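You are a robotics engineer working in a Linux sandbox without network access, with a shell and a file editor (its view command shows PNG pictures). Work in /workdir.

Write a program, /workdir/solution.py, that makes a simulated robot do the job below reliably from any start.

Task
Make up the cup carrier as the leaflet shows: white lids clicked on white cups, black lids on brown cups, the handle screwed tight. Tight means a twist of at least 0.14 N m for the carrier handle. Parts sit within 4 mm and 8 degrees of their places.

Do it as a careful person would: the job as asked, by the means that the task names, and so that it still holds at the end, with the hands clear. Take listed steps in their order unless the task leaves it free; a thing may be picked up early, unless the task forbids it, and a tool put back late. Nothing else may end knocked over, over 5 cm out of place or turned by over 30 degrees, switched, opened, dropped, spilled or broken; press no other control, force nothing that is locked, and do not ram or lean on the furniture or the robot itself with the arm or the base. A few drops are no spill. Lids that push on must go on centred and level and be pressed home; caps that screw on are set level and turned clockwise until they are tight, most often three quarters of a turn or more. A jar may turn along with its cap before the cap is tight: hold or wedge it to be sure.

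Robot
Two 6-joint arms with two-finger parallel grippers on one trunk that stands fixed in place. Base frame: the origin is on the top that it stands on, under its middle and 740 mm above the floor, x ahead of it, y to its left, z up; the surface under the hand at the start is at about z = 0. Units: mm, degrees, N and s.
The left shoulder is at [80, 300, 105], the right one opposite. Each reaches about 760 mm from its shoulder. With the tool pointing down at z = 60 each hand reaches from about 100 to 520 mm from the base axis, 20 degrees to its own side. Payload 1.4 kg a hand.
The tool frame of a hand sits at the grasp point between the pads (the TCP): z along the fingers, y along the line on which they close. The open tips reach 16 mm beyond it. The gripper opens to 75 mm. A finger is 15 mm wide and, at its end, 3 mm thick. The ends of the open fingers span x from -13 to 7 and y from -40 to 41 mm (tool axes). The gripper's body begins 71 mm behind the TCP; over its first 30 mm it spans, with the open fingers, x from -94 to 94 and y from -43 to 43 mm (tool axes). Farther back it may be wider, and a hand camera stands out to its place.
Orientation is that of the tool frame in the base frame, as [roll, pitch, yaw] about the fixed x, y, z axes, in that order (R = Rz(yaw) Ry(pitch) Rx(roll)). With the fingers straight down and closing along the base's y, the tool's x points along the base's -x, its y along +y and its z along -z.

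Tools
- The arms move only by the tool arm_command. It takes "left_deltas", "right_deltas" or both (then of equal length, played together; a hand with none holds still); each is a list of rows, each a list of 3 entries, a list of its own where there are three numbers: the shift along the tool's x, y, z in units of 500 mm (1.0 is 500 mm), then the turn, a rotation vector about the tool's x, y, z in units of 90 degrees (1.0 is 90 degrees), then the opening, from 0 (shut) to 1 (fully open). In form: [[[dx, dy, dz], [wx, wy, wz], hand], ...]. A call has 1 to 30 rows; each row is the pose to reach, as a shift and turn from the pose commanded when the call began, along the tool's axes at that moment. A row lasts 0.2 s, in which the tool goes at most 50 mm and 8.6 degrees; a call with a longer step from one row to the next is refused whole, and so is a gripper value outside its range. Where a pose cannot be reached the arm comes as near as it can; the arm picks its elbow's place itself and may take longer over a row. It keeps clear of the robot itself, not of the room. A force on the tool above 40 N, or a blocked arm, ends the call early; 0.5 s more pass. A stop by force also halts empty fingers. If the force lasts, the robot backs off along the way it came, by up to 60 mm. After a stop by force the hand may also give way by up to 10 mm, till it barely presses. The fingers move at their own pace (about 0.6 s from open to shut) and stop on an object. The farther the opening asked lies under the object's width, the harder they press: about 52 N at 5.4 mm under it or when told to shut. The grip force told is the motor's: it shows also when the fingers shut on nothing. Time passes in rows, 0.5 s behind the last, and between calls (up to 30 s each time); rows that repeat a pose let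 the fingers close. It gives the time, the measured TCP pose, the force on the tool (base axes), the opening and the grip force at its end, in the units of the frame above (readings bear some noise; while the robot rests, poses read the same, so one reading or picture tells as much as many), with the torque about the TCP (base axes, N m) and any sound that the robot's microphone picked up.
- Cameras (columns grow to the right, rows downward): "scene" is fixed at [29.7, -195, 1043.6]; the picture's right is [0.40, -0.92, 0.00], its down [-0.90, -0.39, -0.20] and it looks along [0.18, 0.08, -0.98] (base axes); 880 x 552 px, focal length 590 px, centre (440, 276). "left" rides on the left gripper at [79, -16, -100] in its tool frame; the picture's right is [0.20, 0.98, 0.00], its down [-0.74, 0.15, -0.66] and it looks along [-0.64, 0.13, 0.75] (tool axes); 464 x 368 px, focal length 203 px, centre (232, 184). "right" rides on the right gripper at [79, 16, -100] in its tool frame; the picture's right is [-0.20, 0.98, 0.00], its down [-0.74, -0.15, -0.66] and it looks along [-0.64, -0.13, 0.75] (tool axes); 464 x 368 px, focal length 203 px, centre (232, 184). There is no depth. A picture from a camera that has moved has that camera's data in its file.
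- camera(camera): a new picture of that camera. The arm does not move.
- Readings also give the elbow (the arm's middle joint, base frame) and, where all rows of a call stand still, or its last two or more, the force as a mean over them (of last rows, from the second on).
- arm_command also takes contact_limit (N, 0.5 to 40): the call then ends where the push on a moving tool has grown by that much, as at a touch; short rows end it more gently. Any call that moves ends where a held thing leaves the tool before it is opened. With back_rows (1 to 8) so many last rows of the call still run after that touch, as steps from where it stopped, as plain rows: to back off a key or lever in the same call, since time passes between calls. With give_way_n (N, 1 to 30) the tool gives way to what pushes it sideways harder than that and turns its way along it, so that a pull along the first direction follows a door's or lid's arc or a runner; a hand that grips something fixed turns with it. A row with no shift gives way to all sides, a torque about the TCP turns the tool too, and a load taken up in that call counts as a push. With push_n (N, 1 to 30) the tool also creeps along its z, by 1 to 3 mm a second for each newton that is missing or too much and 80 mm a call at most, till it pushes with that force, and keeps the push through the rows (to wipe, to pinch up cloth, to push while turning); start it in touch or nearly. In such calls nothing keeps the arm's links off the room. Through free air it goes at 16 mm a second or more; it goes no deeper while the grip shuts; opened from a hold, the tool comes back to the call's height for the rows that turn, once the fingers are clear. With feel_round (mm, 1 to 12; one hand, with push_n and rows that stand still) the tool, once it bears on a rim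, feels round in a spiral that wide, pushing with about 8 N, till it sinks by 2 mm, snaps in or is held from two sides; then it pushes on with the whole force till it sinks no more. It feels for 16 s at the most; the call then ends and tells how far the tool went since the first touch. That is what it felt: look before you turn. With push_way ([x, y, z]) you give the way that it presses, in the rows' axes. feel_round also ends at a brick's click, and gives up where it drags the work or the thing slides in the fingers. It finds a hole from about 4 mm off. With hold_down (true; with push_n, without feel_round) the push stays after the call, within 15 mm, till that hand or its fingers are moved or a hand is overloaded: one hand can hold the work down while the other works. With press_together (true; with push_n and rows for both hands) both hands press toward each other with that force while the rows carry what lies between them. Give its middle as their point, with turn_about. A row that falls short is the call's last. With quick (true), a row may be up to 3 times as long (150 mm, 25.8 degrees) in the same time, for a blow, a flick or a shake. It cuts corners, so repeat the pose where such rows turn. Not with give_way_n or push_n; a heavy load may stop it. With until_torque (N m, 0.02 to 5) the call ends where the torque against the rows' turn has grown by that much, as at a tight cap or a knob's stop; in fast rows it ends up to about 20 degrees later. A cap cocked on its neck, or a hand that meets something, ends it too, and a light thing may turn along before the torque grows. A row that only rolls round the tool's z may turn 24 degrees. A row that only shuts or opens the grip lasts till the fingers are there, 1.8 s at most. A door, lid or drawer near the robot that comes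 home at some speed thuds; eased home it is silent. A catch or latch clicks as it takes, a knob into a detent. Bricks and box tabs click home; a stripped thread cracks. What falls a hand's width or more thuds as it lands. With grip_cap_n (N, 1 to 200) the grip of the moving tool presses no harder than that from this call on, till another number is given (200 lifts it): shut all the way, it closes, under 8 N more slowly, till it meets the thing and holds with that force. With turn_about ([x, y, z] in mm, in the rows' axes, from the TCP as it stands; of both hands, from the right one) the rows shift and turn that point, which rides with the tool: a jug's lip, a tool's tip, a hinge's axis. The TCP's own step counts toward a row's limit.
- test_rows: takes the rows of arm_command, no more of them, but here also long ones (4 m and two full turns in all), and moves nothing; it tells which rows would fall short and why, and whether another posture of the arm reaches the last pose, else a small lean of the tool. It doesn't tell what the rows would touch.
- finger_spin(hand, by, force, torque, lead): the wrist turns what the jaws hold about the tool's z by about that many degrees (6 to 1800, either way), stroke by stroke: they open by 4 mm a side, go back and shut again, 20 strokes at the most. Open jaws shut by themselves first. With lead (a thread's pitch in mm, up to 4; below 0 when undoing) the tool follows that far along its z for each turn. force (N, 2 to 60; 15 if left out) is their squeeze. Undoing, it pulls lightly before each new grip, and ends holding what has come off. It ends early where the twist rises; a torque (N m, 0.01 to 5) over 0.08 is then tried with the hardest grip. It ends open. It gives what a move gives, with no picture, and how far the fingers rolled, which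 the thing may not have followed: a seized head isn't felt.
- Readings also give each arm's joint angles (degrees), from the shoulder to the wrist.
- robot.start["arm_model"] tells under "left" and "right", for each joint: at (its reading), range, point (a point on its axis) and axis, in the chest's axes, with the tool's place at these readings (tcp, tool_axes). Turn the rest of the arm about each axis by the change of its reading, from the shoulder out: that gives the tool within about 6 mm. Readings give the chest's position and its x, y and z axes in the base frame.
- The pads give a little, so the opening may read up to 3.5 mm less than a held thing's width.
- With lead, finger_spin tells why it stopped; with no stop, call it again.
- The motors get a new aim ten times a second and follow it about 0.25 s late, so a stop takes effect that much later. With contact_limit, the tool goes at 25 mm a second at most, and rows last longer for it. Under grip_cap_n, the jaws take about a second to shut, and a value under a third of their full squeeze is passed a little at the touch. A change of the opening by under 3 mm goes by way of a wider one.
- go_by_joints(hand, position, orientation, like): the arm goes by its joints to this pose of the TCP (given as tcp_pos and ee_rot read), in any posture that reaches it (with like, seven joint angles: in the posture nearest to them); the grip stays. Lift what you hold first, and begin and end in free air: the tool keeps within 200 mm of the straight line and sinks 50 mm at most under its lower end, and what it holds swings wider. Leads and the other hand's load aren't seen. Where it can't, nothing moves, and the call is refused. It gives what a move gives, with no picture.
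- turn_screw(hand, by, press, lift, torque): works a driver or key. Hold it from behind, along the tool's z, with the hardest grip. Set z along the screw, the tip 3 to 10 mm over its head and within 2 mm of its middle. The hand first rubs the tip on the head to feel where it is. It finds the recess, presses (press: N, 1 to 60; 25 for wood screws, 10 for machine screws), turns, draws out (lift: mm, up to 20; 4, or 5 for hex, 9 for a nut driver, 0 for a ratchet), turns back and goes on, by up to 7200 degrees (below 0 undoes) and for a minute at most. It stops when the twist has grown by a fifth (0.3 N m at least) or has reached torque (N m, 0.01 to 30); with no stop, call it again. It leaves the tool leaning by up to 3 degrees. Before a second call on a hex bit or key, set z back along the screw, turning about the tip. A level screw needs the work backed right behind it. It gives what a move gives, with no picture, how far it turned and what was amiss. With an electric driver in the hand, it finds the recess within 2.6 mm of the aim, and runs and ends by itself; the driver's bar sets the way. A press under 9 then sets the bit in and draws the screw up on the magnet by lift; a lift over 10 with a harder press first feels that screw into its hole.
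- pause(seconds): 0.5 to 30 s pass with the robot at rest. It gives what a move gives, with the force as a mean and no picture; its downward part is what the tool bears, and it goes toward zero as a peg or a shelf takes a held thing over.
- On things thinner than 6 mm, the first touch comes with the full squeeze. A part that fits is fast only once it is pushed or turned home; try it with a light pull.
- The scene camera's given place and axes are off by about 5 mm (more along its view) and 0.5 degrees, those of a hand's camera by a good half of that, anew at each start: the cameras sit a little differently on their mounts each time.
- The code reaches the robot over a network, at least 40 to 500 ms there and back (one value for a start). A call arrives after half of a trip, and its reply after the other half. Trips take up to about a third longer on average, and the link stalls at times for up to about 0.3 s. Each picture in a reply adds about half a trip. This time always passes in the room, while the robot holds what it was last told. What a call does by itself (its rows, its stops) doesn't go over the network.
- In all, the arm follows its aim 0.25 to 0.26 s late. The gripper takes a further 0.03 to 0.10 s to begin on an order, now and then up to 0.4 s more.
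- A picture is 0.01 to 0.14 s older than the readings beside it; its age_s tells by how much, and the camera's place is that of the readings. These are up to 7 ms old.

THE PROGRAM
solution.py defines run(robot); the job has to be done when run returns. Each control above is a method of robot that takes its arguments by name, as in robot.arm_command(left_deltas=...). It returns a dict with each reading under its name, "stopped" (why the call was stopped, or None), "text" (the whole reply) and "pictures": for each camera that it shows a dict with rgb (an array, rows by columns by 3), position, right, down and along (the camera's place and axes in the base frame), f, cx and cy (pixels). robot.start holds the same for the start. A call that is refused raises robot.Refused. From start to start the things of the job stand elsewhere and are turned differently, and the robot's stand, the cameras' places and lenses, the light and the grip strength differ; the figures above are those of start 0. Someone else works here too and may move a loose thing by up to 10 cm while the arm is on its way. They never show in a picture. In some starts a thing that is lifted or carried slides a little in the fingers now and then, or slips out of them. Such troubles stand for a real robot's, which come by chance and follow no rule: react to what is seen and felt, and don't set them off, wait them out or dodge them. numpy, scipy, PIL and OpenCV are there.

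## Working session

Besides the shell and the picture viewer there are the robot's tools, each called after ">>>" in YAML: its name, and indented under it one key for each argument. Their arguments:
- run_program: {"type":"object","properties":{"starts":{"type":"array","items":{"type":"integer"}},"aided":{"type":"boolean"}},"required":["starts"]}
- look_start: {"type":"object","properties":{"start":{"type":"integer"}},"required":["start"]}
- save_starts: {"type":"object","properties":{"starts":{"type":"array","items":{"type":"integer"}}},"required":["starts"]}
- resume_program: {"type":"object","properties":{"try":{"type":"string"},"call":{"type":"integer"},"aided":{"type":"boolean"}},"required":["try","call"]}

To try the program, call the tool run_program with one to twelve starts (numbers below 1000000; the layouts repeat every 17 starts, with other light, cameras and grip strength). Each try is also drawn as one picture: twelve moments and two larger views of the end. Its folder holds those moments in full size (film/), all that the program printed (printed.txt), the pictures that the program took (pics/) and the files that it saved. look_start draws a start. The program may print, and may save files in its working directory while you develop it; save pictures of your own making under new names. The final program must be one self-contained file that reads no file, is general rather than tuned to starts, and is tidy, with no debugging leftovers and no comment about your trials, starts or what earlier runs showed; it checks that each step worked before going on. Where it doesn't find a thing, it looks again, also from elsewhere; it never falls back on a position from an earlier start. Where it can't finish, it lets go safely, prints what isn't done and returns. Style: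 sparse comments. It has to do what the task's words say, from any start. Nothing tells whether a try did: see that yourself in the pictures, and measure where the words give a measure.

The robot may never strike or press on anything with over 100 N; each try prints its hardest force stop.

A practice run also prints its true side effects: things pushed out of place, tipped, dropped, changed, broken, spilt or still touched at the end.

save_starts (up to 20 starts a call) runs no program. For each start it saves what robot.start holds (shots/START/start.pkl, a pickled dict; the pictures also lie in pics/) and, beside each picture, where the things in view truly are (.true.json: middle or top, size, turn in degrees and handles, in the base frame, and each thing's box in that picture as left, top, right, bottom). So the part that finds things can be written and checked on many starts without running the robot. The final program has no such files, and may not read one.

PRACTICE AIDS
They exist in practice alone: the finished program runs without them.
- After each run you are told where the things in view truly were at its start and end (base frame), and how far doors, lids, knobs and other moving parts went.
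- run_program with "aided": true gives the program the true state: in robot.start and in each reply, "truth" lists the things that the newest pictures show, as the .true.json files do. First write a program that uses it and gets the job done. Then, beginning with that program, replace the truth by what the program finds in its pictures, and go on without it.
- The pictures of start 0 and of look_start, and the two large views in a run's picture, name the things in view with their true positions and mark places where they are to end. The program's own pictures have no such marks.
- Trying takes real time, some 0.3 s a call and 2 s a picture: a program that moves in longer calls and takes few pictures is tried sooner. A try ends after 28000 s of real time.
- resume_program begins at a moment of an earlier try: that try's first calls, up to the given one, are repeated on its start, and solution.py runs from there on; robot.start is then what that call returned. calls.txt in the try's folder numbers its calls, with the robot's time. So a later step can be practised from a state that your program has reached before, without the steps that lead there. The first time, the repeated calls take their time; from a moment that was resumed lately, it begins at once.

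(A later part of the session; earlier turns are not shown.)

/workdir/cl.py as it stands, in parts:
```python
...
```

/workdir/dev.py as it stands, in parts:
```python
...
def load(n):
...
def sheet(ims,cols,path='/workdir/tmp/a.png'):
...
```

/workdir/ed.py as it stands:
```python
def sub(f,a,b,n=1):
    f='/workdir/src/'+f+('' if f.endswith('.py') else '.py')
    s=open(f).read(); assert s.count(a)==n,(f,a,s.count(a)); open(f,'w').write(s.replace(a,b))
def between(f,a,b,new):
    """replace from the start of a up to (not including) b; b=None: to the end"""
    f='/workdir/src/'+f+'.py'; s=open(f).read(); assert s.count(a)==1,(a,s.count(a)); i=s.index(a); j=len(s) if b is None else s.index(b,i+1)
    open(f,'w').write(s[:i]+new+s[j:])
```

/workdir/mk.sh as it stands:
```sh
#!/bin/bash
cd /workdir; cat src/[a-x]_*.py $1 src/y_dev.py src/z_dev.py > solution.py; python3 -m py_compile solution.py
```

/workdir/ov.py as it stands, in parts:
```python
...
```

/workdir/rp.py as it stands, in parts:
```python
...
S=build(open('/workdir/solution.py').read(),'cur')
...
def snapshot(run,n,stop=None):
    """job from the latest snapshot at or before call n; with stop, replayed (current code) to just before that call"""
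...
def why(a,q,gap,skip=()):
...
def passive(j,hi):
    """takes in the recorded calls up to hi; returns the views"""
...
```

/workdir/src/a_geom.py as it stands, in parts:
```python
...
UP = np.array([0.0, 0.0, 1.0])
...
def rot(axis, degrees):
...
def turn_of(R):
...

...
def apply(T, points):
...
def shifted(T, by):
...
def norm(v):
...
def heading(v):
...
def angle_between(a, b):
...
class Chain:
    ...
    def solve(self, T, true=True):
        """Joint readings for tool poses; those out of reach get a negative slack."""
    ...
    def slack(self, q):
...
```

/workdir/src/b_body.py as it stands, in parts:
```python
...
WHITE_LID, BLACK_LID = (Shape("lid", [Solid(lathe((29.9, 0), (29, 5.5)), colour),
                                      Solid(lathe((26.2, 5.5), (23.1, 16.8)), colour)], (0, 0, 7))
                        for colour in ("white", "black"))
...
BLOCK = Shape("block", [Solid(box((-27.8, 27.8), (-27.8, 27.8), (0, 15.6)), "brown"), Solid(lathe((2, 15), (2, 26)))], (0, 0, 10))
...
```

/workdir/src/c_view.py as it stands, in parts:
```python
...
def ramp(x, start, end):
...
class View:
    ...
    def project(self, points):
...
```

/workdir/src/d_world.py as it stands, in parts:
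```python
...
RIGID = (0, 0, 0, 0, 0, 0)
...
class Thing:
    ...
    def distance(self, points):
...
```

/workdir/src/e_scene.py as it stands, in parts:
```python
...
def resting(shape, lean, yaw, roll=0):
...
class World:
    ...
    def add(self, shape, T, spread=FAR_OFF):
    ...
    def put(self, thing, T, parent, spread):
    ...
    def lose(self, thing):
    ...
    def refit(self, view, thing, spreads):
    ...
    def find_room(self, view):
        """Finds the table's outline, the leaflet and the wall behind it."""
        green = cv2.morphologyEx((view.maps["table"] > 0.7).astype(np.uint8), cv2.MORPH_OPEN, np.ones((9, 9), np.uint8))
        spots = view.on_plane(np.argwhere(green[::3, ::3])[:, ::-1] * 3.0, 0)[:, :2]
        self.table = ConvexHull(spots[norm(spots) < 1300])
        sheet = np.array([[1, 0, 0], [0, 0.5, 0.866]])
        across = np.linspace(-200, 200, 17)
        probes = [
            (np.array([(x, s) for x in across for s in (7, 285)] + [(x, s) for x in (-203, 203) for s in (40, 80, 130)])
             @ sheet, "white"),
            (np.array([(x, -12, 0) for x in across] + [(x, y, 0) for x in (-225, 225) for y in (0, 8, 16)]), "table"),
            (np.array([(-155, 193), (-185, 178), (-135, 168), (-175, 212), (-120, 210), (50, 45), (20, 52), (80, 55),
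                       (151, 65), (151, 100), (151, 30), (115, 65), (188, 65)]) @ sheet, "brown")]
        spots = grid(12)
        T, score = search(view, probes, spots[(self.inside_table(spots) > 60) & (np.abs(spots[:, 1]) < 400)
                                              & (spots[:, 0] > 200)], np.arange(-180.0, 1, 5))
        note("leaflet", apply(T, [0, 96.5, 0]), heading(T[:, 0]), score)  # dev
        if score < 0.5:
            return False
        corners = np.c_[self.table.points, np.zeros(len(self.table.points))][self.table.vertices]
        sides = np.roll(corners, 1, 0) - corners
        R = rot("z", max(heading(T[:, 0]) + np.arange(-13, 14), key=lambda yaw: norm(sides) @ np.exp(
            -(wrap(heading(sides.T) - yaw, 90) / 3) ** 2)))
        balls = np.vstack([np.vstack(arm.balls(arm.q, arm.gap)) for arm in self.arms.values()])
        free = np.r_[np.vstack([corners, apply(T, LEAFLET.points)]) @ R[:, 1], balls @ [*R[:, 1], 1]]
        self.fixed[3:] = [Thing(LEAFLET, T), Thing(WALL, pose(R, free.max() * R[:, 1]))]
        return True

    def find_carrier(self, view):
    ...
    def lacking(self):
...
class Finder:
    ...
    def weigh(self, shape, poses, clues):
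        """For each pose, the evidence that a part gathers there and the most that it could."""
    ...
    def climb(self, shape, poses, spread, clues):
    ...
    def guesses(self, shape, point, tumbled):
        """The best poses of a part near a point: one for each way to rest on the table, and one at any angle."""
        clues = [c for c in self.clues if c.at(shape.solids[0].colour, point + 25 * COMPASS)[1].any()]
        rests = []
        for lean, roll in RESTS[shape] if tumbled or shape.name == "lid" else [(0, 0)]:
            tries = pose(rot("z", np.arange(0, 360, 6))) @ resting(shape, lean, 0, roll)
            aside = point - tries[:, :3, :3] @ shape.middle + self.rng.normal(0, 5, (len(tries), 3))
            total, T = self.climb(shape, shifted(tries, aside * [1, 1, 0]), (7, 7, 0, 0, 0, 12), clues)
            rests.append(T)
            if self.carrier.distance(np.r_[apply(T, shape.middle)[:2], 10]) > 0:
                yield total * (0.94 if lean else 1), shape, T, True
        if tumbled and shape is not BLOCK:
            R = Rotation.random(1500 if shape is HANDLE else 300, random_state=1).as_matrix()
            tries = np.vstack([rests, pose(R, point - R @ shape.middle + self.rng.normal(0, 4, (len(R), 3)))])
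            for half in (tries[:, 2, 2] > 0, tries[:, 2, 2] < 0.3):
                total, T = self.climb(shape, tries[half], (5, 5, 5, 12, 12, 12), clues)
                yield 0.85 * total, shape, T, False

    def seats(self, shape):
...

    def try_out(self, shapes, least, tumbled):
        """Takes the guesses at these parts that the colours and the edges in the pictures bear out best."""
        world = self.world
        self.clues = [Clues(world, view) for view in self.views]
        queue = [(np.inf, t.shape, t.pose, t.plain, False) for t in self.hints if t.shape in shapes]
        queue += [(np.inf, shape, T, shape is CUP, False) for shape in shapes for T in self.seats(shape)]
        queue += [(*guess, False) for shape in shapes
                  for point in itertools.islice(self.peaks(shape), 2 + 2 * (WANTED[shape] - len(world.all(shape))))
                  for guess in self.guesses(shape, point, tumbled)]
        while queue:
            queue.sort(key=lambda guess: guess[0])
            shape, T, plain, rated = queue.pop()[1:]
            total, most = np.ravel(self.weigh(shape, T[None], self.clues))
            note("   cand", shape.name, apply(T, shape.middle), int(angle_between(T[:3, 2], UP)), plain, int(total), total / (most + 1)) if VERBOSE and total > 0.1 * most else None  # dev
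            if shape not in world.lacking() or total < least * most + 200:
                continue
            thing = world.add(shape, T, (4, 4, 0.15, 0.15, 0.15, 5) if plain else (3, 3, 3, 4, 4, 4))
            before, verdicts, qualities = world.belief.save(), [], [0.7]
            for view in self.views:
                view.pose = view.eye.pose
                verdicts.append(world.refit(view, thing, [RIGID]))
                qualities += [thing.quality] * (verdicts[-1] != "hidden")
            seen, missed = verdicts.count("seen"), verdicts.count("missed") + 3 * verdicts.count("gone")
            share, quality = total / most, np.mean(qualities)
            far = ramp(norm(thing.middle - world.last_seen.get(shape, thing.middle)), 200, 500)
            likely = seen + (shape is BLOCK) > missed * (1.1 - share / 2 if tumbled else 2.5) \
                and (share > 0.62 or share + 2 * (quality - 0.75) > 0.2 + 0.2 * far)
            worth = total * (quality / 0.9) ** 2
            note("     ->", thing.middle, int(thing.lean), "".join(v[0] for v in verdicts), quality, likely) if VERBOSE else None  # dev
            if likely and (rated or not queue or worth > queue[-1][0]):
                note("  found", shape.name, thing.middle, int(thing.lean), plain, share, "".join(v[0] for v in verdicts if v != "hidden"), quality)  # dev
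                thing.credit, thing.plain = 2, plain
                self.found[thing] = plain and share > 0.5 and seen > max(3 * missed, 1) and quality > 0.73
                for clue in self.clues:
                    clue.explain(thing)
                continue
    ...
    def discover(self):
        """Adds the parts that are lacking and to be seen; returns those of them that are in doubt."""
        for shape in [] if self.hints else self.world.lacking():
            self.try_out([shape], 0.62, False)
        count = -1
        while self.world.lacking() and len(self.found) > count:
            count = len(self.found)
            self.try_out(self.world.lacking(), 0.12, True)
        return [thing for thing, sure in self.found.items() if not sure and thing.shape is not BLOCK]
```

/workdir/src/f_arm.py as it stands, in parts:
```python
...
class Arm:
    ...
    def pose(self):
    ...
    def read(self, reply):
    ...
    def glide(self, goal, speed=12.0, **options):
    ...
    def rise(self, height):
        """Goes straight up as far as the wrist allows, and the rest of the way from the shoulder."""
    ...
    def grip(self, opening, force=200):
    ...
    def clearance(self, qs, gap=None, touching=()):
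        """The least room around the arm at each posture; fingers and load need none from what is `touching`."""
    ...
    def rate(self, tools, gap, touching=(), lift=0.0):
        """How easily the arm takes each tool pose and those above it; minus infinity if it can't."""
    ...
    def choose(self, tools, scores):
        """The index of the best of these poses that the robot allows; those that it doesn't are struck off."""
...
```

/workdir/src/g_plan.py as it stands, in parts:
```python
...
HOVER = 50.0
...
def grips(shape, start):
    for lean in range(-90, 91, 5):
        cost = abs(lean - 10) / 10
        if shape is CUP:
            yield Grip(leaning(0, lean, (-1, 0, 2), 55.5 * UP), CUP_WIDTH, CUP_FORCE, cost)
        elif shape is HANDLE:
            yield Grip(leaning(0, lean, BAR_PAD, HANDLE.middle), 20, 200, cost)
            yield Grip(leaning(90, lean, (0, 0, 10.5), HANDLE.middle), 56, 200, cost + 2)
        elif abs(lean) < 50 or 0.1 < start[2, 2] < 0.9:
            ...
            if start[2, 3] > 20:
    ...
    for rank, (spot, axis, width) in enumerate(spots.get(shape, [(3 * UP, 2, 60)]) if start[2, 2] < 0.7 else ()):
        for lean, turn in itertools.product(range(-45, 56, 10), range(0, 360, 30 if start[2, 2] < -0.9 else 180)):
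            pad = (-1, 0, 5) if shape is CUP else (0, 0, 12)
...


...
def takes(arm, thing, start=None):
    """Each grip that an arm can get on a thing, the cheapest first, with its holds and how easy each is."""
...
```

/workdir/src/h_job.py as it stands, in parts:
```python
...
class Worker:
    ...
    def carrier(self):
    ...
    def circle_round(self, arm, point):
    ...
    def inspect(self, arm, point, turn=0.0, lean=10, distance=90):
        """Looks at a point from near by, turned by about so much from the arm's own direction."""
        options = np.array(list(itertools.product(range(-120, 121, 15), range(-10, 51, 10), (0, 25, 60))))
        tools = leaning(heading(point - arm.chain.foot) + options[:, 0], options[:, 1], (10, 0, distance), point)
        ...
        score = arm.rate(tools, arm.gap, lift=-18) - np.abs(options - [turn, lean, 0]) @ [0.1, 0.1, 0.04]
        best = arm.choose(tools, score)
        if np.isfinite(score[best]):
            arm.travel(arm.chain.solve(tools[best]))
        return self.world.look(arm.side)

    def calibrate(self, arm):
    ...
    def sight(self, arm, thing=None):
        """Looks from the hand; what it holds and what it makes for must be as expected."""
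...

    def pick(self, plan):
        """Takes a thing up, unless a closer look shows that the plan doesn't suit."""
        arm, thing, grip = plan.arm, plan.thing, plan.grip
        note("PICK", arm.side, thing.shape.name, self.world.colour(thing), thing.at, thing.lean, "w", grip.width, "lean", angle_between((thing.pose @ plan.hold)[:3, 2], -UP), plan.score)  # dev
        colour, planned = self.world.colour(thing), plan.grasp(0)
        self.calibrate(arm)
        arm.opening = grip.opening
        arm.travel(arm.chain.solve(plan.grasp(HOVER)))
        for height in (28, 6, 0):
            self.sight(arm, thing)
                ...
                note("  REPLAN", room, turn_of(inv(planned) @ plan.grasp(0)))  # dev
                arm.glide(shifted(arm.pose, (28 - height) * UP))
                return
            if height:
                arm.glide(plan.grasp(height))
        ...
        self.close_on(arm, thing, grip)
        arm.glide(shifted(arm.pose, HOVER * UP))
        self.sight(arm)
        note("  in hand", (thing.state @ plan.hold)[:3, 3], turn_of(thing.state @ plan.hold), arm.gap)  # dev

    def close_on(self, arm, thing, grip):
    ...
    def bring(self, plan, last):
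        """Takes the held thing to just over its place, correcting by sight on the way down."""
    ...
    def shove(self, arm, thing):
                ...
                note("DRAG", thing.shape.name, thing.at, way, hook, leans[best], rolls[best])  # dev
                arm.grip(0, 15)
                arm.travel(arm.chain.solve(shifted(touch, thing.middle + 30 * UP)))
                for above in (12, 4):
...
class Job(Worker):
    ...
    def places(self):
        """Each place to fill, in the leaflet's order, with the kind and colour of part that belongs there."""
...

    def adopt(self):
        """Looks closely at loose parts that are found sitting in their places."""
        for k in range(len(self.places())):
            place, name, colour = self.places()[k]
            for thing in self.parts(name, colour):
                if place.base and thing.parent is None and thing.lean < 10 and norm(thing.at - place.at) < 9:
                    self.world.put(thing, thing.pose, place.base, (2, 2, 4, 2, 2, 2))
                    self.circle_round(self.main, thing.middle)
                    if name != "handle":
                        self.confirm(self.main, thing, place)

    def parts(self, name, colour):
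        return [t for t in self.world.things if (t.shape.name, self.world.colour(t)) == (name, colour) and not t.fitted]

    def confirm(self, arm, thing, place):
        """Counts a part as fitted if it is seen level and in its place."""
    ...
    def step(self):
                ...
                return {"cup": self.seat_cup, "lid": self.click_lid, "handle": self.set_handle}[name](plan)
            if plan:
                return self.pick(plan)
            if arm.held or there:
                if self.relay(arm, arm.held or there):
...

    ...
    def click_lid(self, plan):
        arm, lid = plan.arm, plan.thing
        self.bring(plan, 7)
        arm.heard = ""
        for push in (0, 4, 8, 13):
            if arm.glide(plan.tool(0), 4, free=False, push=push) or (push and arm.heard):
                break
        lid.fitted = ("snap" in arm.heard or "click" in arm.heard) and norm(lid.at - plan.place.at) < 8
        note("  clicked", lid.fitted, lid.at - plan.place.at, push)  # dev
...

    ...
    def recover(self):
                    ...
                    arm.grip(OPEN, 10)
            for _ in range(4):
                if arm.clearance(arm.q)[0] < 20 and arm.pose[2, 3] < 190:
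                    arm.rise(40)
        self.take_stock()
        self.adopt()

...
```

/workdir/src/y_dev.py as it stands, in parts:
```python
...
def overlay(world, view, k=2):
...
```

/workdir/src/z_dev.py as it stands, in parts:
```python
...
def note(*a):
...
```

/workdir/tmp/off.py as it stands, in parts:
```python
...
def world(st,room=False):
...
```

```bash
cd /workdir; python3 cl.py 27_1 634 664 | cut -c1-150; python3 - <<'EOF'
exec(open('/workdir/dev.py').read())
for n,name,kw,o in load((27,1)):
    if n in (661,662) and not name.startswith('keep'): print(n,o['text'][:900],'\n')
EOF
K=.5 python3 ov.py 27_1 646-658
```

```text
634 r arm 7 74.0 {} 1263.5 [315.3, -156.6, 111.2] gap 73.6 0.1 F [-0.01, -0.03, -0.75] -0.04  
636 r arm 5 74.0 {} 1271.0 [308.3, -160.8, 142.7] gap 73.6 0.1 F [-0.12, -0.17, -0.6] 0.03  
637 r arm 28 74.0 {} 1277.2 [109.3, -476.5, 232.6] gap 73.6 0.1 F [0.6, -0.8, -0.1] 0.03  
638 r arm 1 74.0 {} 1278.1 [109.3, -476.5, 232.7] gap 73.6 0.0 F [0.19, 0.09, -0.32] 0.05  
639 r arm 6 74.0 {} 1279.9 [110.9, -487.2, 209.1] gap 73.6 0.1 F [0.32, 0.22, 0.43] -0.01  
641 l arm 2 0.0 {'grip_cap_n': 15} 1287.4 [248.0, 258.4, 205.8] gap 0.7 0.1 F [-0.12, -0.03, -0.03] 0.03  
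642 l arm 7 0.0 {} 1289.5 [225.7, 263.0, 248.4] gap 0.7 0.1 F [-0.1, 0.62, -0.69] -0.01  
643 l arm 28 0.0 {} 1295.7 [199.6, -230.1, 176.1] gap 0.7 0.2 F [-0.2, 0.4, 0.2] 0.04  
644 l arm 2 0.0 {} 1296.8 [199.4, -230.2, 176.0] gap 0.7 0.0 F [-0.17, 1.12, -0.38] 0.05  
645 l arm 9 0.0 {} 1299.2 [202.2, -243.4, 66.0] gap 0.7 0.1 F [-0.15, -0.1, 0.43] -0.02  
647 l arm 6 0.0 {} 1301.9 [198.6, -240.0, 61.5] gap 0.7 0.1 F [0.55, -2.44, -0.03] 0.03  
648 l arm 4 0.0 {} 1303.3 [201.2, -238.7, 63.8] gap 0.7 0.0 F [-0.62, 0.07, -0.41] -0.03  
649 l arm 4 0.0 {} 1304.8 [200.9, -240.0, 65.3] gap 0.7 0.2 F [0.16, -0.68, -0.74] 0.03  
650 l arm 4 0.0 {} 1306.2 [202.0, -239.8, 67.3] gap 0.7 0.1 F [0.71, -1.46, 0.03] 0.04  
652 l arm 4 0.0 {} 1308.3 [199.2, -240.9, 62.2] gap 0.7 0.1 F [0.29, -0.44, 0.39] 0.02  
653 l arm 4 0.0 {} 1309.8 [200.8, -239.3, 60.6] gap 0.7 0.0 F [0.15, -0.75, 0.58] 0.03  
654 l arm 5 0.0 {} 1311.5 [197.7, -235.3, 49.1] gap 0.7 0.0 F [0.19, -0.1, 0.64] 0.0  
655 l arm 18 0.0 {} 1315.7 [146.7, -203.1, 44.8] gap 0.7 0.1 F [0.26, -2.0, 0.12] -0.01  
656 l arm 9 0.0 {} 1318.2 [147.7, -200.0, 83.9] gap 0.7 0.0 F [-0.03, 0.4, -0.81] 0.01  
657 l arm 2 75.0 {'grip_cap_n': 200} 1319.6 [147.4, -199.8, 85.6] gap 74.8 0.0 F [0.28, -0.16, -0.58] 0.0  
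659 l arm 8 75.0 {} 1322.8 [147.6, -197.4, 124.4] gap 74.8 0.0 F [0.04, 0.26, -0.98] -0.02  
660 l arm 8 75.0 {} 1325.0 [146.8, -195.1, 163.2] gap 74.8 0.1 F [-0.62, 1.53, -0.64] -0.01  
661 l arm 8 75.0 {} 1326.6 [146.7, -193.4, 188.4] gap 74.8 0.0 F [0.2, 1.6, -1.3] 0.01  
662 l arm 8 75.0 {} 1327.5 [146.7, -193.5, 188.4] gap 74.8 0.1 F [-0.1, 2.0, -0.3] -0.01  
663 l arm 8 75.0 {} 1328.3 [146.6, -193.5, 188.4] gap 74.8 0.0 F [-0.2, 3.2, -1.1] -0.02  
664 l arm 8 75.0 {} 1329.2 [146.6, -193.6, 188.5] gap 74.8 0.0 F [0.2, 0.9, -1.4] 0.01  
661 t: 1326.6
left_tcp_pos: [146.7, -193.4, 188.4]
left_ee_rot: [175.3, 39.8, 99.4]
left_force: [0.2, 1.6, -1.3]
left_torque: [-0.02, -0.02, 0.01]
left_opening: 74.8
left_grasp_force: 0.0
left_joint angles: [81.8, 26.0, 0.0, 64.3, 49.9, 95.4, 0.9]
left_elbow: [80.0, 164.9, 342.1]
left hand out of reach, approached as far as the arm can: row 4 (row 4: the arm would meet the other arm; short by 7.0 mm and 0.0 degrees)
right_tcp_pos: [110.5, -486.9, 207.9]
right_ee_rot: [-180.0, 11.5, 104.9]
right_force: [0.4, 0.5, 0.4]
right_torque: [0.03, 0.0, 0.0]
right_opening: 73.6
right_grasp_force: 0.0
right_joint angles: [-74.8, -14.5, 0.0, 97.0, 86.0, 90.1, 0.3]
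right_elbow: [46.6, -257.2, 361.0]
left joints allow a turn about the tool's z of: [30.0, -120.0]
chest position: [0.1, -0.1, 105.1]
chest axes: [[1.0, 0.0, 0.0], [0.0, 1.0, 0.0], [0.0, 0.0, 1.0]] 

662 t: 1327.5
left_tcp_pos: [146.7, -193.5, 188.4]
left_ee_rot: [175.3, 39.9, 99.4]
left_force: [-0.1, 2.0, -0.3]
left_torque: [-0.03, 0.0, -0.01]
left_opening: 74.8
left_grasp_force: 0.1
left_joint angles: [81.8, 26.0, 0.0, 64.3, 49.9, 95.4, 0.9]
left_elbow: [77.7, 165.8, 341.6]
left hand out of reach, approached as far as the arm can: row 1 (row 1: the arm would meet the other arm; short by 9.0 mm and 0.0 degrees)
right_tcp_pos: [110.5, -486.9, 207.9]
right_ee_rot: [-180.0, 11.5, 104.9]
right_force: [0.1, -0.2, -0.2]
right_torque: [0.0, -0.01, -0.04]
right_opening: 73.6
right_grasp_force: 0.0
right_joint angles: [-74.8, -14.5, 0.0, 97.0, 86.0, 90.1, 0.3]
right_elbow: [46.6, -257.2, 361.0]
left joints allow a turn about the tool's z of: [30.0, -120.0]
chest position: [0.1, -0.1, 105.1]
chest axes: [[1.0, 0.0, 0.0], [0.0, 1.0, 0.0], [0.0, 0.0, 1.0]] 
```

View /workdir/tmp/a.png

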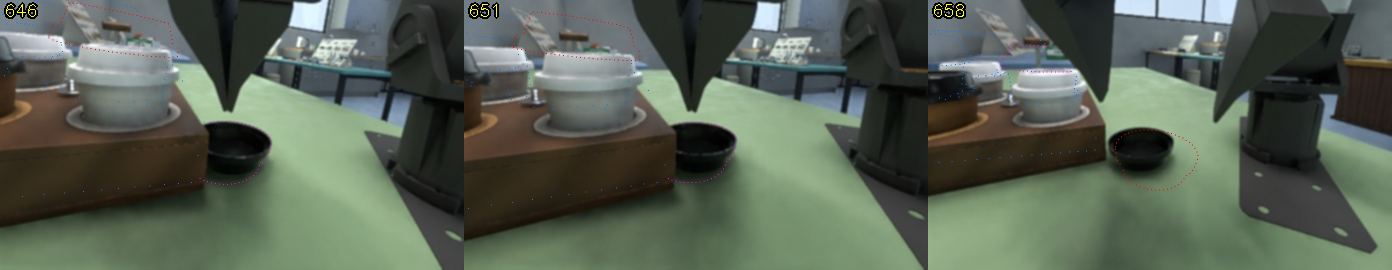

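```bash
cd /workdir; cat > tmp/t9.py <<'EOF'
exec(open('/workdir/tmp/t2.py').read().split("if __name__")[0])
j=snapshot((27,1),635); a=j.main; t=j.parts('lid','black')[0]; print(t.middle,t.lean,j.carrier.distance(apply(t.pose,t.shape.body)).min())
o=list(takes(a,t)); print(len(o),[(round(g.cost,1),e.round(1)) for g,h,e in o])
for g in grips(t.shape,t.pose):
    if g.spins: continue
    T=t.pose@g.tool; q=a.chain.solve(T); q2=a.chain.solve(shifted(T,50*UP))
    if a.chain.slack(q)>0: print(round(heading(T[:,1])),round(angle_between(T[:3,2],-UP)),q.round(),round(a.chain.slack(q)),round(a.chain.slack(q2)),why(a,q,75,(t,)))
print(a.chain.low,a.chain.high)
EOF
python3 tmp/t9.py | cut -c1-170 | head -50
```

```text
[ 203.93 -247.46    3.34] 170.4167253506294 -4.363681009539974
0 []
-33 45 [-54. -14. 166.  47. -40.  59.] 9 17 -16 f-table -8 f35-foot -2 h-table
-3 45 [-38.   7. 149.  53. -34.  43.] 26 19 -16 f-table -6 f1-carrier -2 h-table
27 45 [-22.  20. 133.  64. -26.  29.] 24 12 -16 f-table -15 f4-carrier -2 h-table
57 45 [ -7.  29. 120.  73. -17.  17.] 15 5 -28 h2-carrier -24 f12-carrier -19 h5-cup
87 45 [  8.  34. 112.  78.  -7.   6.] 10 0 -31 h12-cup -28 h2-carrier -24 f12-carrier
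117 45 [ 24.  35. 110.  79.   4.  -5.] 9 -1 -28 h2-carrier -24 f32-carrier -20 h7-cup
147 45 [ 39.  32. 115.  76.  14. -16.] 12 2 -28 h0-carrier -24 f32-carrier -18 h6-cup
177 45 [ 54.  25. 126.  69.  24. -27.] 19 8 -25 f34-cup -24 f32-carrier -16 f-table
-153 45 [ 70.  14. 140.  58.  33. -40.] 30 16 -19 f26-carrier -16 f-table -2 h-table
-123 45 [ 85.  -2. 157.  49.  40. -55.] 18 22 -22 h2-foot -17 f24-carrier -16 f-table
-93 45 [103. -32. 173.  53.  44. -71.] 2 11 -24 h13-foot -16 f-table -10 f16-foot
-33 35 [-43. -30. 165.  51. -33.  75.] 10 19 -12 f35-foot 2 h0-foot 2 f-table
-3 35 [-32.  -4. 151.  52. -29.  53.] 24 20 -6 f1-carrier 2 f-table 17 f1-cup
27 35 [-19.  10. 136.  60. -22.  36.] 28 15 -15 f4-carrier 2 f-table 4 f4-cup
57 35 [ -5.  19. 125.  67. -14.  21.] 21 9 -27 f15-carrier -21 f15-cup -18 h5-cup
87 35 [  9.  24. 118.  72.  -6.   8.] 16 5 -27 f15-carrier -26 f12-cup -25 h1-cup
117 35 [ 23.  25. 116.  73.   3.  -5.] 15 5 -27 f15-carrier -18 h8-lid -16 h0-carrier
147 35 [ 38.  22. 121.  70.  12. -19.] 18 7 -27 f35-carrier -18 h6-lid -16 h0-carrier
177 35 [ 52.  15. 130.  64.  21. -33.] 24 12 -24 f33-cup -24 f31-carrier -15 f39-lid
-153 35 [ 65.   3. 143.  56.  28. -49.] 32 18 -20 f26-carrier -3 f39-lid -3 f30-cup
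-123 35 [ 78. -15. 158.  50.  34. -68.] 17 21 -17 f15-foot -17 f24-carrier -1 h2-foot
-93 35 [ 85. -52. 171.  58.  36. -95.] 4 15 -27 h14-foot -24 f15-foot -7 f21-carrier
-33 25 [-29. -39. 163.  54. -24.  92.] 12 20 -13 f35-foot 2 h0-foot 2 f-table
-3 25 [-25. -15. 151.  53. -22.  64.] 24 20 -6 f1-carrier 2 f-table 17 f1-cup
27 25 [-14.   0. 140.  57. -17.  43.] 31 18 -16 f4-carrier 1 f14-lid 2 f14-cup
57 25 [ -3.   9. 130.  62. -11.  26.] 26 14 -32 f15-cup -22 h2-cup -20 f5-carrier
87 25 [ 10.  14. 124.  66.  -4.   9.] 22 11 -27 f12-cup -23 h0-cup -20 f5-carrier
117 25 [ 23.  15. 123.  66.   3.  -6.] 22 10 -17 h8-lid -15 f36-cup -15 h4-cup
147 25 [ 36.  12. 127.  64.  10. -22.] 24 12 -17 h6-lid -16 f28-carrier -15 h3-cup
177 25 [ 48.   5. 135.  60.  17. -39.] 28 16 -25 f33-cup -20 f25-carrier -16 f39-lid
-153 25 [ 59.  -7. 145.  54.  22. -58.] 30 19 -18 f25-carrier -9 f34-cup -8 f39-lid
-123 25 [ 68. -25. 157.  52.  26. -81.] 18 21 -17 f24-carrier 2 f15-foot 2 f-table
-33 15 [-14. -40. 159.  56. -13. 108.] 10 10 -12 f35-foot 3 f-table 4 h0-foot
-3 15 [-15. -22. 151.  54. -13.  75.] 24 20 -6 f1-carrier 3 f-table 17 f1-cup
27 15 [ -8.  -9. 142.  55. -11.  51.] 33 20 -16 f4-carrier -6 f14-lid -4 f14-cup
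57 15 [  1.  -1. 135.  58.  -7.  31.] 30 18 -21 f15-cup -18 f13-cup -17 f5-carrier
87 15 [ 12.   4. 130.  60.  -2.  12.] 28 16 -24 f11-cup -17 f5-carrier -16 f18-lid
117 15 [ 23.   5. 130.  60.   2.  -7.] 28 16 -17 f35-cup -12 h5-lid -6 f8-carrier
147 15 [ 33.   2. 132.  59.   7. -25.] 29 17 -14 f31-cup -13 f37-lid -12 h3-lid
177 15 [ 43.  -4. 139.  56.  11. -45.] 32 19 -24 f32-cup -17 f25-carrier -16 f38-lid
-153 15 [ 52. -15. 147.  54.  15. -67.] 28 20 -17 f25-carrier -14 f39-lid -12 f34-cup
-123 15 [ 55. -31. 155.  54.  16. -94.] 20 20 -17 f24-carrier 3 f-table 4 f34-lid
-3 5 [ -3. -26. 150.  55.  -4.  87.] 25 19 -6 f7-carrier 3 f-table 9 f14-lid
27 5 [ -0. -17. 145.  54.  -3.  60.] 30 21 -17 f4-carrier -9 f14-cup -9 f19-lid
57 5 [  6. -10. 140.  54.  -2.  36.] 34 21 -17 f3-carrier -15 f13-cup -13 f18-lid
87 5 [ 14.  -7. 137.  54.  -0.  14.] 34 21 -18 f11-cup -17 f16-lid -13 f5-carrier
117 5 [ 22.  -6. 136.  54.   2.  -8.] 34 21 -7 f35-cup -2 h2-lid -2 f8-carrier
147 5 [ 30.  -8. 138.  54.   3. -29.] 34 21 -13 f31-cup -11 f36-lid -9 f25-carrier
```

```bash
cd /workdir; python3 - <<'EOF'
from ed import *
sub('h_job', '''    def pick(self, plan):
        """Takes a thing up, unless a closer look shows that the plan doesn't suit."""
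''', '''    def pick(self, plan):
        if self.take_hold(plan):
            plan.arm.glide(shifted(plan.arm.pose, HOVER * UP))
            self.sight(plan.arm)
            note("  in hand", (plan.thing.state @ plan.hold)[:3, 3], turn_of(plan.thing.state @ plan.hold), plan.arm.gap)  # dev

    def take_hold(self, plan):
        """Grasps a thing, unless a closer look shows that the plan doesn't suit."""
''')
sub('h_job', '''                arm.glide(shifted(arm.pose, (28 - height) * UP))
                return
''', '''                arm.glide(shifted(arm.pose, (28 - height) * UP))
                return False
''')
sub('h_job', '''        arm.glide(shifted(arm.pose, HOVER * UP))
        self.sight(arm)
        note("  in hand", (thing.state @ plan.hold)[:3, 3], turn_of(thing.state @ plan.hold), arm.gap)  # dev
''', '''        return True
''')
sub('h_job', '''                arm.grip(0, 15)
''', '''                self.calibrate(arm)
                arm.grip(0, 15)
''')
between('h_job', '    def adopt(self):', '    def parts(self', '''    def adopt(self):
        """Looks closely at loose parts that are found sitting in their places."""
        for k in range(len(self.places())):
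            place, name, colour = self.places()[k]
            within = 4 if name == "lid" else 9
            for thing in self.parts(name, colour):
                if place.base and thing.parent is None and thing.lean < 10 and norm(thing.at - place.at) < within:
                    self.world.put(thing, thing.pose, place.base, (2, 2, 4, 2, 2, 2))
                    self.circle_round(self.main, thing.middle)
                    if name == "cup":
                        self.confirm(self.main, thing, place)

''')
sub('h_job', '''            if plan:
                return self.pick(plan)
''', '''            if plan and name == "lid" and plan.thing.parent is place.base:
                return self.take_hold(plan) and self.press_home(plan)
            if plan:
                return self.pick(plan)
''')
sub('h_job', '''        arm, lid = plan.arm, plan.thing
        self.bring(plan, 7)
''', '''        self.bring(plan, 7)
        self.press_home(plan)

    def press_home(self, plan):
        arm, lid = plan.arm, plan.thing
''')
sub('h_job', '''            for _ in range(4):
                if arm.clearance(arm.q)[0] < 20 and arm.pose[2, 3] < 190:
                    arm.rise(40)
''', '''            with suppress(Setback):
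                for _ in range(4):
                    if arm.clearance(arm.q)[0] < 20 and arm.pose[2, 3] < 190:
                        arm.rise(40)
''')
sub('g_plan', 'range(0, 360, 30 if start[2, 2] < -0.9 else 180)', 'range(0, 360, 15 if start[2, 2] < -0.9 else 180)')
sub('e_scene', '''            if shape not in world.lacking() or total < least * most + 200:
                continue
''', '''            share, needed = (total - 200) / (most + 1), self.needed(shape, T)
            if shape not in world.lacking() or share < max(least, needed - 0.15):
                continue
''')
sub('e_scene', '''            share, quality = total / most, np.mean(qualities)
            far = ramp(norm(thing.middle - world.last_seen.get(shape, thing.middle)), 200, 500)
            likely = seen + (shape is BLOCK) > missed * (1.1 - share / 2 if tumbled else 2.5) \\
                and (share > 0.62 or share + 2 * (quality - 0.75) > 0.2 + 0.2 * far)
''', '''            quality = np.mean(qualities)
            likely = seen + (shape is BLOCK) > missed * (1.1 - share / 2 if tumbled else 2.5) \\
                and (share > 0.62 or share + 2 * (quality - 0.75) > needed)
''')
sub('e_scene', '''    def try_out(self''', '''    def needed(self, shape, T):
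        """The evidence that a guess needs: the nearer to where such a part went missing, the less."""
        if shape not in self.world.last_seen:
            return 0.2
        return np.interp(norm((apply(T, shape.middle) - self.world.last_seen[shape])[:2]),
                         (40, 120, 200, 500), (0.03, 0.2, 0.2, 0.4))

    def try_out(self''')
sub('e_scene', 'self.try_out(self.world.lacking(), 0.12, True)', 'self.try_out(self.world.lacking(), 0.04, True)')
sub('e_scene', '''                yield 0.85 * total, shape, T, False
''', '''                if abs(T[2, 2]) < 0.97 or apply(T, shape.points)[:, 2].min() > 5:
                    yield 0.85 * total, shape, T, False
''')
EOF
./mk.sh; python3 tmp/t6.py 27_1 491 546 2>&1 | cut -c1-160 | tail -30; grep -n "found" runs/027_start1/notes.txt | tail -7
```

```text
22 ['lid']
[0]    cand lid [ 212.3 -250.3    7. ] 0 True 15267 0.83
[0]      -> [ 206.4 -249.1    7. ] 0 hhhhhsmhmmmhhhhhhhhmmm 0.46 False
[0]    cand lid [ 212.5 -250.1    7. ] 0 True 15159 0.84
[0]      -> [ 206.5 -249.2    7. ] 0 hhhhhsmhmmmhhhhhhhhmmm 0.45 False
[0]    cand lid [ 207.  -250.2    9.8] 180 True 14978 0.84
[0]      -> [ 200.9 -247.9    9.8] 179 hhhhhsmhmhmhhhhhhhhmmm 0.41 False
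[0]    cand lid [ 206.6 -250.7    9.8] 180 True 14944 0.81
[0]      -> [ 201.  -247.9    9.8] 179 hhhhhsmhmhmhhhhhhhhmmm 0.4 False
[0]    cand lid [ 212.5 -250.     7. ] 0 True 15091 0.83
[0]      -> [ 206.3 -249.1    7. ] 0 hhhhhsmhmmmhhhhhhhhmmm 0.44 False
[0]    cand lid [ 212.6 -249.6    7. ] 0 True 14972 0.83
[0]      -> [ 206.4 -249.4    7. ] 0 hhhhhsmhmmmhhhhhhhhmmm 0.43 False
[0]    cand lid [ 207.8 -250.     9.8] 180 True 14996 0.84
[0]      -> [ 201.1 -247.8    9.8] 179 hhhhhsmhmhmhhhhhhhhmmm 0.39 False
[0]    cand lid [ 207.  -250.3    9.8] 180 True 14914 0.82
[0]      -> [ 201.  -247.9    9.8] 179 hhhhhsmhmhmhhhhhhhhmmm 0.41 False
[0]    cand lid [ 132.4 -274.9   93.8] 115 False 964 0.23
[0]      -> [ 132.4 -274.9   93.8] 115 hhhhhhhhhhhhhhhhhhhghh 0.48 False
[0]    cand lid [ 134.7 -278.2   93.9] 56 False 864 0.19
[0]      -> [ 140.5 -275.1  100.2] 50 hhhhhhhhhhhhhhhhhhhgsm 0.4 False
[0]    cand lid [ 275.9 -182.8   15.3] 20 False 13 0.42
t 14.448365211486816 []
[('sip lid', [378.0, -213.0, 67.0], 0), ('sip lid', [207.0, -257.0, 9.0], 180), ('sip lid', [262.0, -214.0, 67.0], 0), ('sip lid', [643.0, -290.0, 9.0], 0)]
MB 557
70:[389]   found lid [ 364.7 -434.2    7. ] 0 True 1.03 sssss 0.83
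77:[425]   found lid [ 374.5 -205.7   66.2] 0 False 0.19 msss 0.77
78:[432]   found lid [ 374.8 -206.1   66.5] 0 False 0.19 ssssssss 0.86
92:[510]   found lid [ 204.5 -248.8    7. ] 0 True 0.48 ss 0.72
93:[546]   found lid [ 205.1 -247.8    3.2] 171 False 0.85 smmssm 0.51
100:[584]   found lid [ 315.  -149.9   65.7] 0 False 0.89 sssss 0.88
101:[591]   found lid [ 314.7 -150.1   66.4] 0 False 0.88 ssssssss 0.88
```

```bash
cd /workdir; K=.5 python3 ov.py 27_1 503-517 540-546
```

```text
(no output)
```

View /workdir/tmp/a.png

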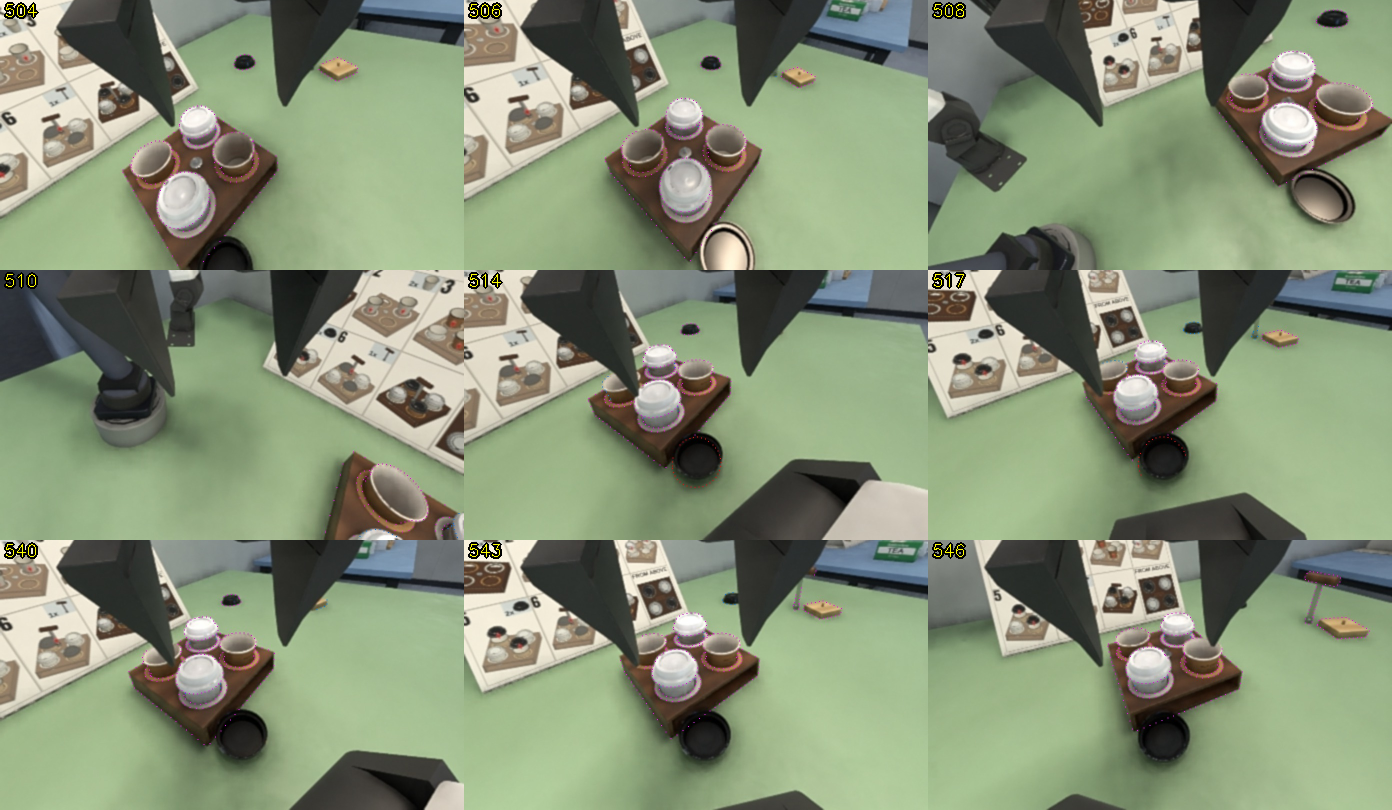

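```bash
cd /workdir; cat > tmp/t9.py <<'EOF'
exec(open('/workdir/rp.py').read())
j=snapshot((27,1),491); w=j.world; w.lose(j.main.held); j.main.held=None
views=passive(j,546); S.VERBOSE=True
th=w.add(BLACK_LID,shifted(resting(BLACK_LID,180,0),[206,-250,0]),(4,4,.15,.15,.15,5)); ims=[]
for v in views:
    v.pose=v.eye.pose; th.verdict=w.refit(v,th,[RIGID])
    if th.verdict!='hidden':
        im=S.overlay(w,v,4); u=(v.project(th.middle)*4).astype(int); im=cv2.copyMakeBorder(im,200,200,200,200,0)[u[1]+40:u[1]+360,u[0]+40:u[0]+360]; ims.append(np.ascontiguousarray(im[::-1,::-1])); print(th.verdict,th.middle,v.eye.q.round())
sheet(ims,5)
EOF
python3 tmp/t9.py
```

```text
[0]     fit lid 40 0.61 0.62 1.92
seen [ 201.09 -247.69    9.79] [ 27. -15.  97.  86.   8.  15.]
[0]     fit lid 82 0.31 0.35 0.93
missed [ 201.09 -247.69    9.79] [ 55. -15.  97.  86.  -8.  15.]
[0]     fit lid 68 0.32 0.33 0.35
missed [ 201.09 -247.69    9.79] [ 28. -42. 121.  83.   9.  20.]
[0]     fit lid 36 0.32 0.34 0.06
[0]     fit lid 39 0.28 0.29 0.1
missed [ 201.09 -247.69    9.79] [  9. -42. 120.  83.  -7. -26.]
[0]     fit lid 71 0.34 0.34 1.27
missed [ 201.09 -247.69    9.79] [ 28. -40. 120.  81.   9.  20.]
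[0]     fit lid 63 0.32 0.32 1.21
missed [ 201.09 -247.69    9.79] [ 19. -41. 120.  80.   0.  -3.]
[0]     fit lid 72 0.36 0.37 0.15
missed [ 201.09 -247.69    9.79] [ 11. -39. 120.  81.  -7. -26.]
```

View /workdir/tmp/a.png

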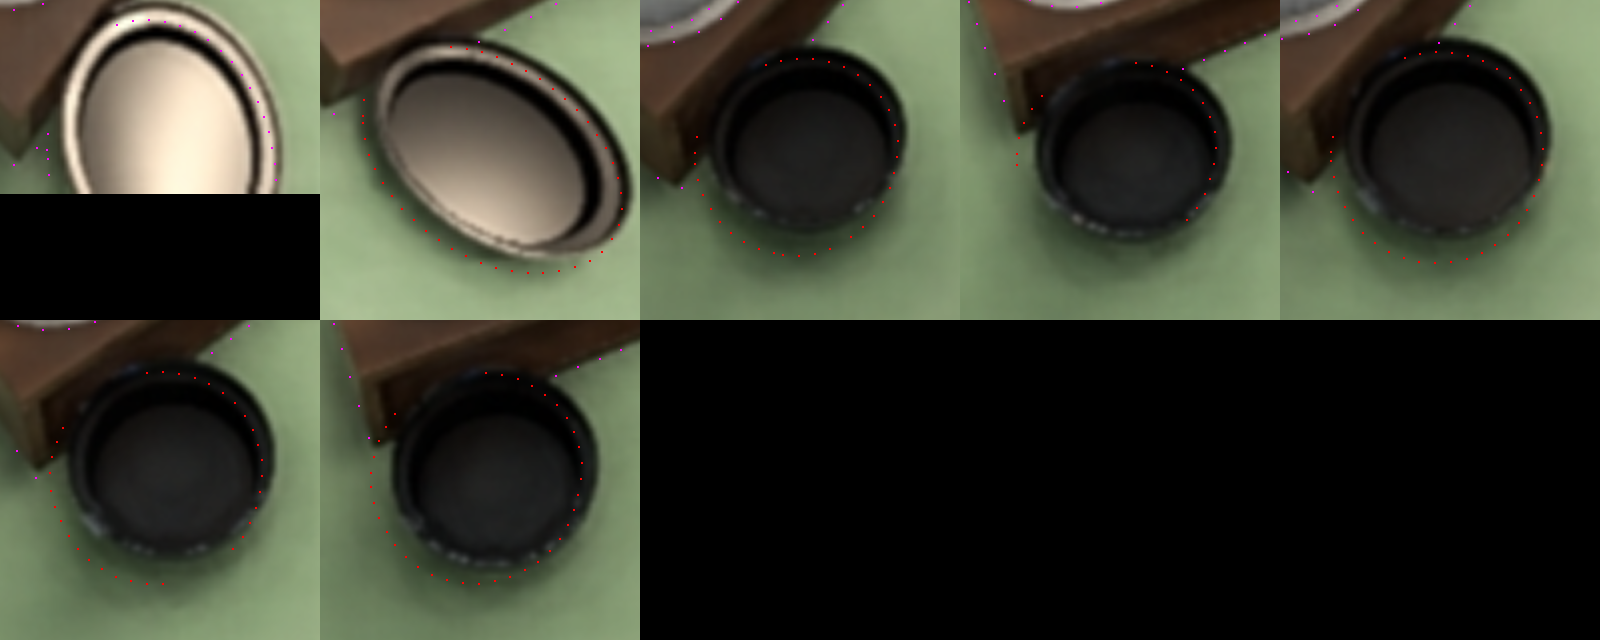

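```bash
cd /workdir; python3 - <<'EOF'
from ed import *
sub('e_scene', '''            for view in self.views:
                view.pose = view.eye.pose
                verdicts.append(world.refit(view, thing, [RIGID]))
''', '''            for clue in sorted(self.clues, key=lambda c: -self.weigh(shape, T[None], [c])[0][0]):
                clue.view.pose = clue.view.eye.pose
                verdicts.append(world.refit(clue.view, thing, [RIGID]))
''')
EOF
./mk.sh; export OMP_NUM_THREADS=1; (for a in "27_1 491 546" "27_1 491 510" "27_8 417 440" "27_8 345 368" "25_14 279 300"; do python3 tmp/t6.py $a 2>&1 | grep -E "found|^t |Error" | cut -c1-160; done > tmp/o1.txt) & (for a in "25_12 234 253" "25_12 234 260" "27_14 396 420" "27_14 396 454" "25_12 122 141" "25_7 173 192"; do python3 tmp/t6.py $a 2>&1 | grep -E "found|^t |Error" | cut -c1-160; done > tmp/o2.txt); wait; cat tmp/o1.txt tmp/o2.txt; K=.5 python3 ov.py 27_14 401 410-416
```

```text
[0]   found lid [ 205.4 -251.2    9.8] 179 True 0.8 ssssssss 0.8
t 4.723545551300049 [('lid', True, [6.0, -0.0])]
[0]   found lid [ 206.4 -251.8   15.6] 10 False 0.46 s 0.76
t 5.25398063659668 [('lid', False, [10.0, -169.0])]
[0]   found lid [ 408.7 -140.8   66.3] 3 False 0.06 ss 0.83
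t 4.850748300552368 [('lid', False, [10.0, 4.0])]
[0]   found lid [ 406.2 -144.8   68.5] 4 False 0.06 mss 0.76
t 4.185773611068726 [('lid', False, [11.0, -0.0])]
[0]   found lid [ 388.7 -199.3   67.4] 6 False 0.18 sssss 0.82
t 4.738888740539551 [('lid', False, [3.0, -6.0])]
[0]   found lid [ 367.  -158.7   44.9] 44 False 0.72 sss 0.83
t 5.869804620742798 [('lid', False, [9.0, 30.0])]
[0]   found lid [ 364.  -157.6   46.6] 43 False 0.7 ssssss 0.81
t 12.193236351013184 [('lid', False, [10.0, 28.0])]
t 4.35419487953186 []
t 7.005195140838623 []
[0]   found cup [ 311.6 -107.4   66.1] 0 False 0.44 ssss 0.81
t 4.716806173324585 [('cup', False, [5.0, 1.0])]
[0]   found cup [407.2 207.9  66.1] 21 False 0.43 ssmm 0.57
t 9.057675123214722 [('cup', False, [16.0, -23.0])]
```

View /workdir/tmp/a.png

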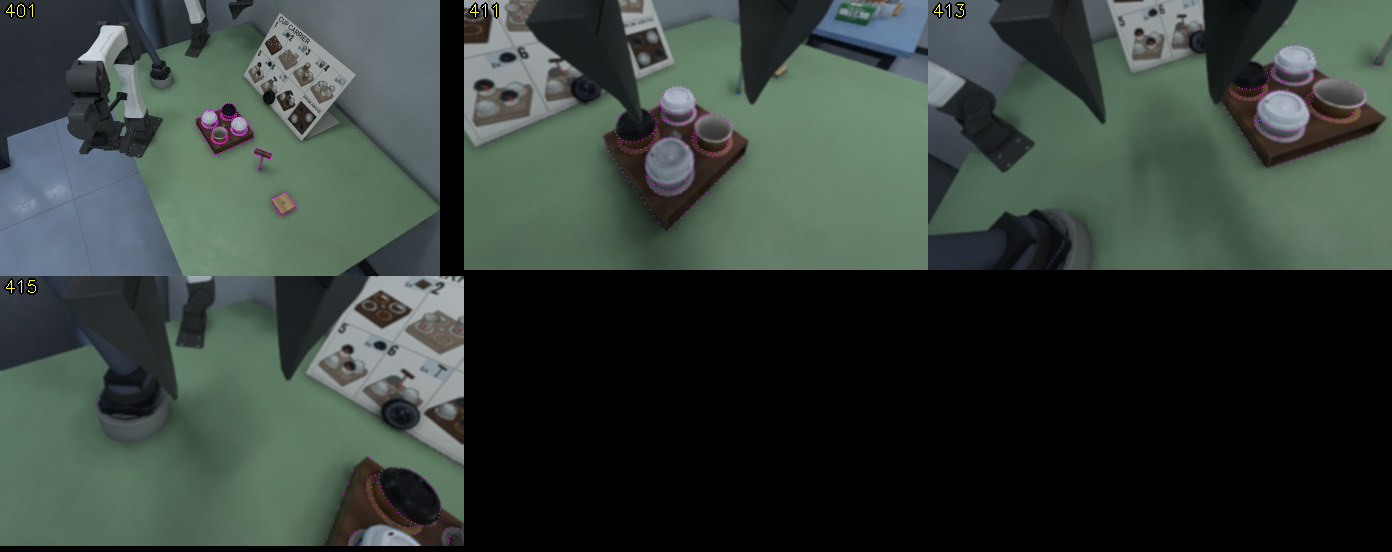

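```bash
cd /workdir; python3 - <<'EOF'
from ed import *
sub('e_scene', '''            for half in (tries[:, 2, 2] > 0, tries[:, 2, 2] < 0.3):
                total, T = self.climb(shape, tries[half], (5, 5, 5, 12, 12, 12), clues)
''', '''            for some, turn in ((tries[:, 2, 2] > 0.95, 2), (tries[:, 2, 2] > 0, 12), (tries[:, 2, 2] < 0.3, 12)):
                total, T = self.climb(shape, tries[some], (5, 5, 5, turn, turn, turn), clues)
''')
between('h_job', '''        options = np.array(list(itertools.product(range(-120, 121, 15)''', '''        best = arm.choose(tools, score)
        if np.isfinite(score[best]):
            arm.travel''', '''        turns, leans, back, rolled = np.array(list(
            itertools.product(range(-120, 121, 15), range(-10, 51, 10), (0, 25, 60), (0, 1)))).T
        R = rot("z", heading(point - arm.chain.foot) + turns * (1 - rolled)) @ rot("y", 180 - leans) \\
            @ rot("z", -turns * rolled)
        tools = pose(R, point - R @ (10, 0, distance) - back[:, None] * R[:, :, 2])
        score = arm.rate(tools, arm.gap, lift=-18) - 0.1 * (abs(turns - turn) + abs(leans - lean)) - 0.04 * back - rolled
''')
EOF
./mk.sh tmp/acc2.py
```

```text
(no output)
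```

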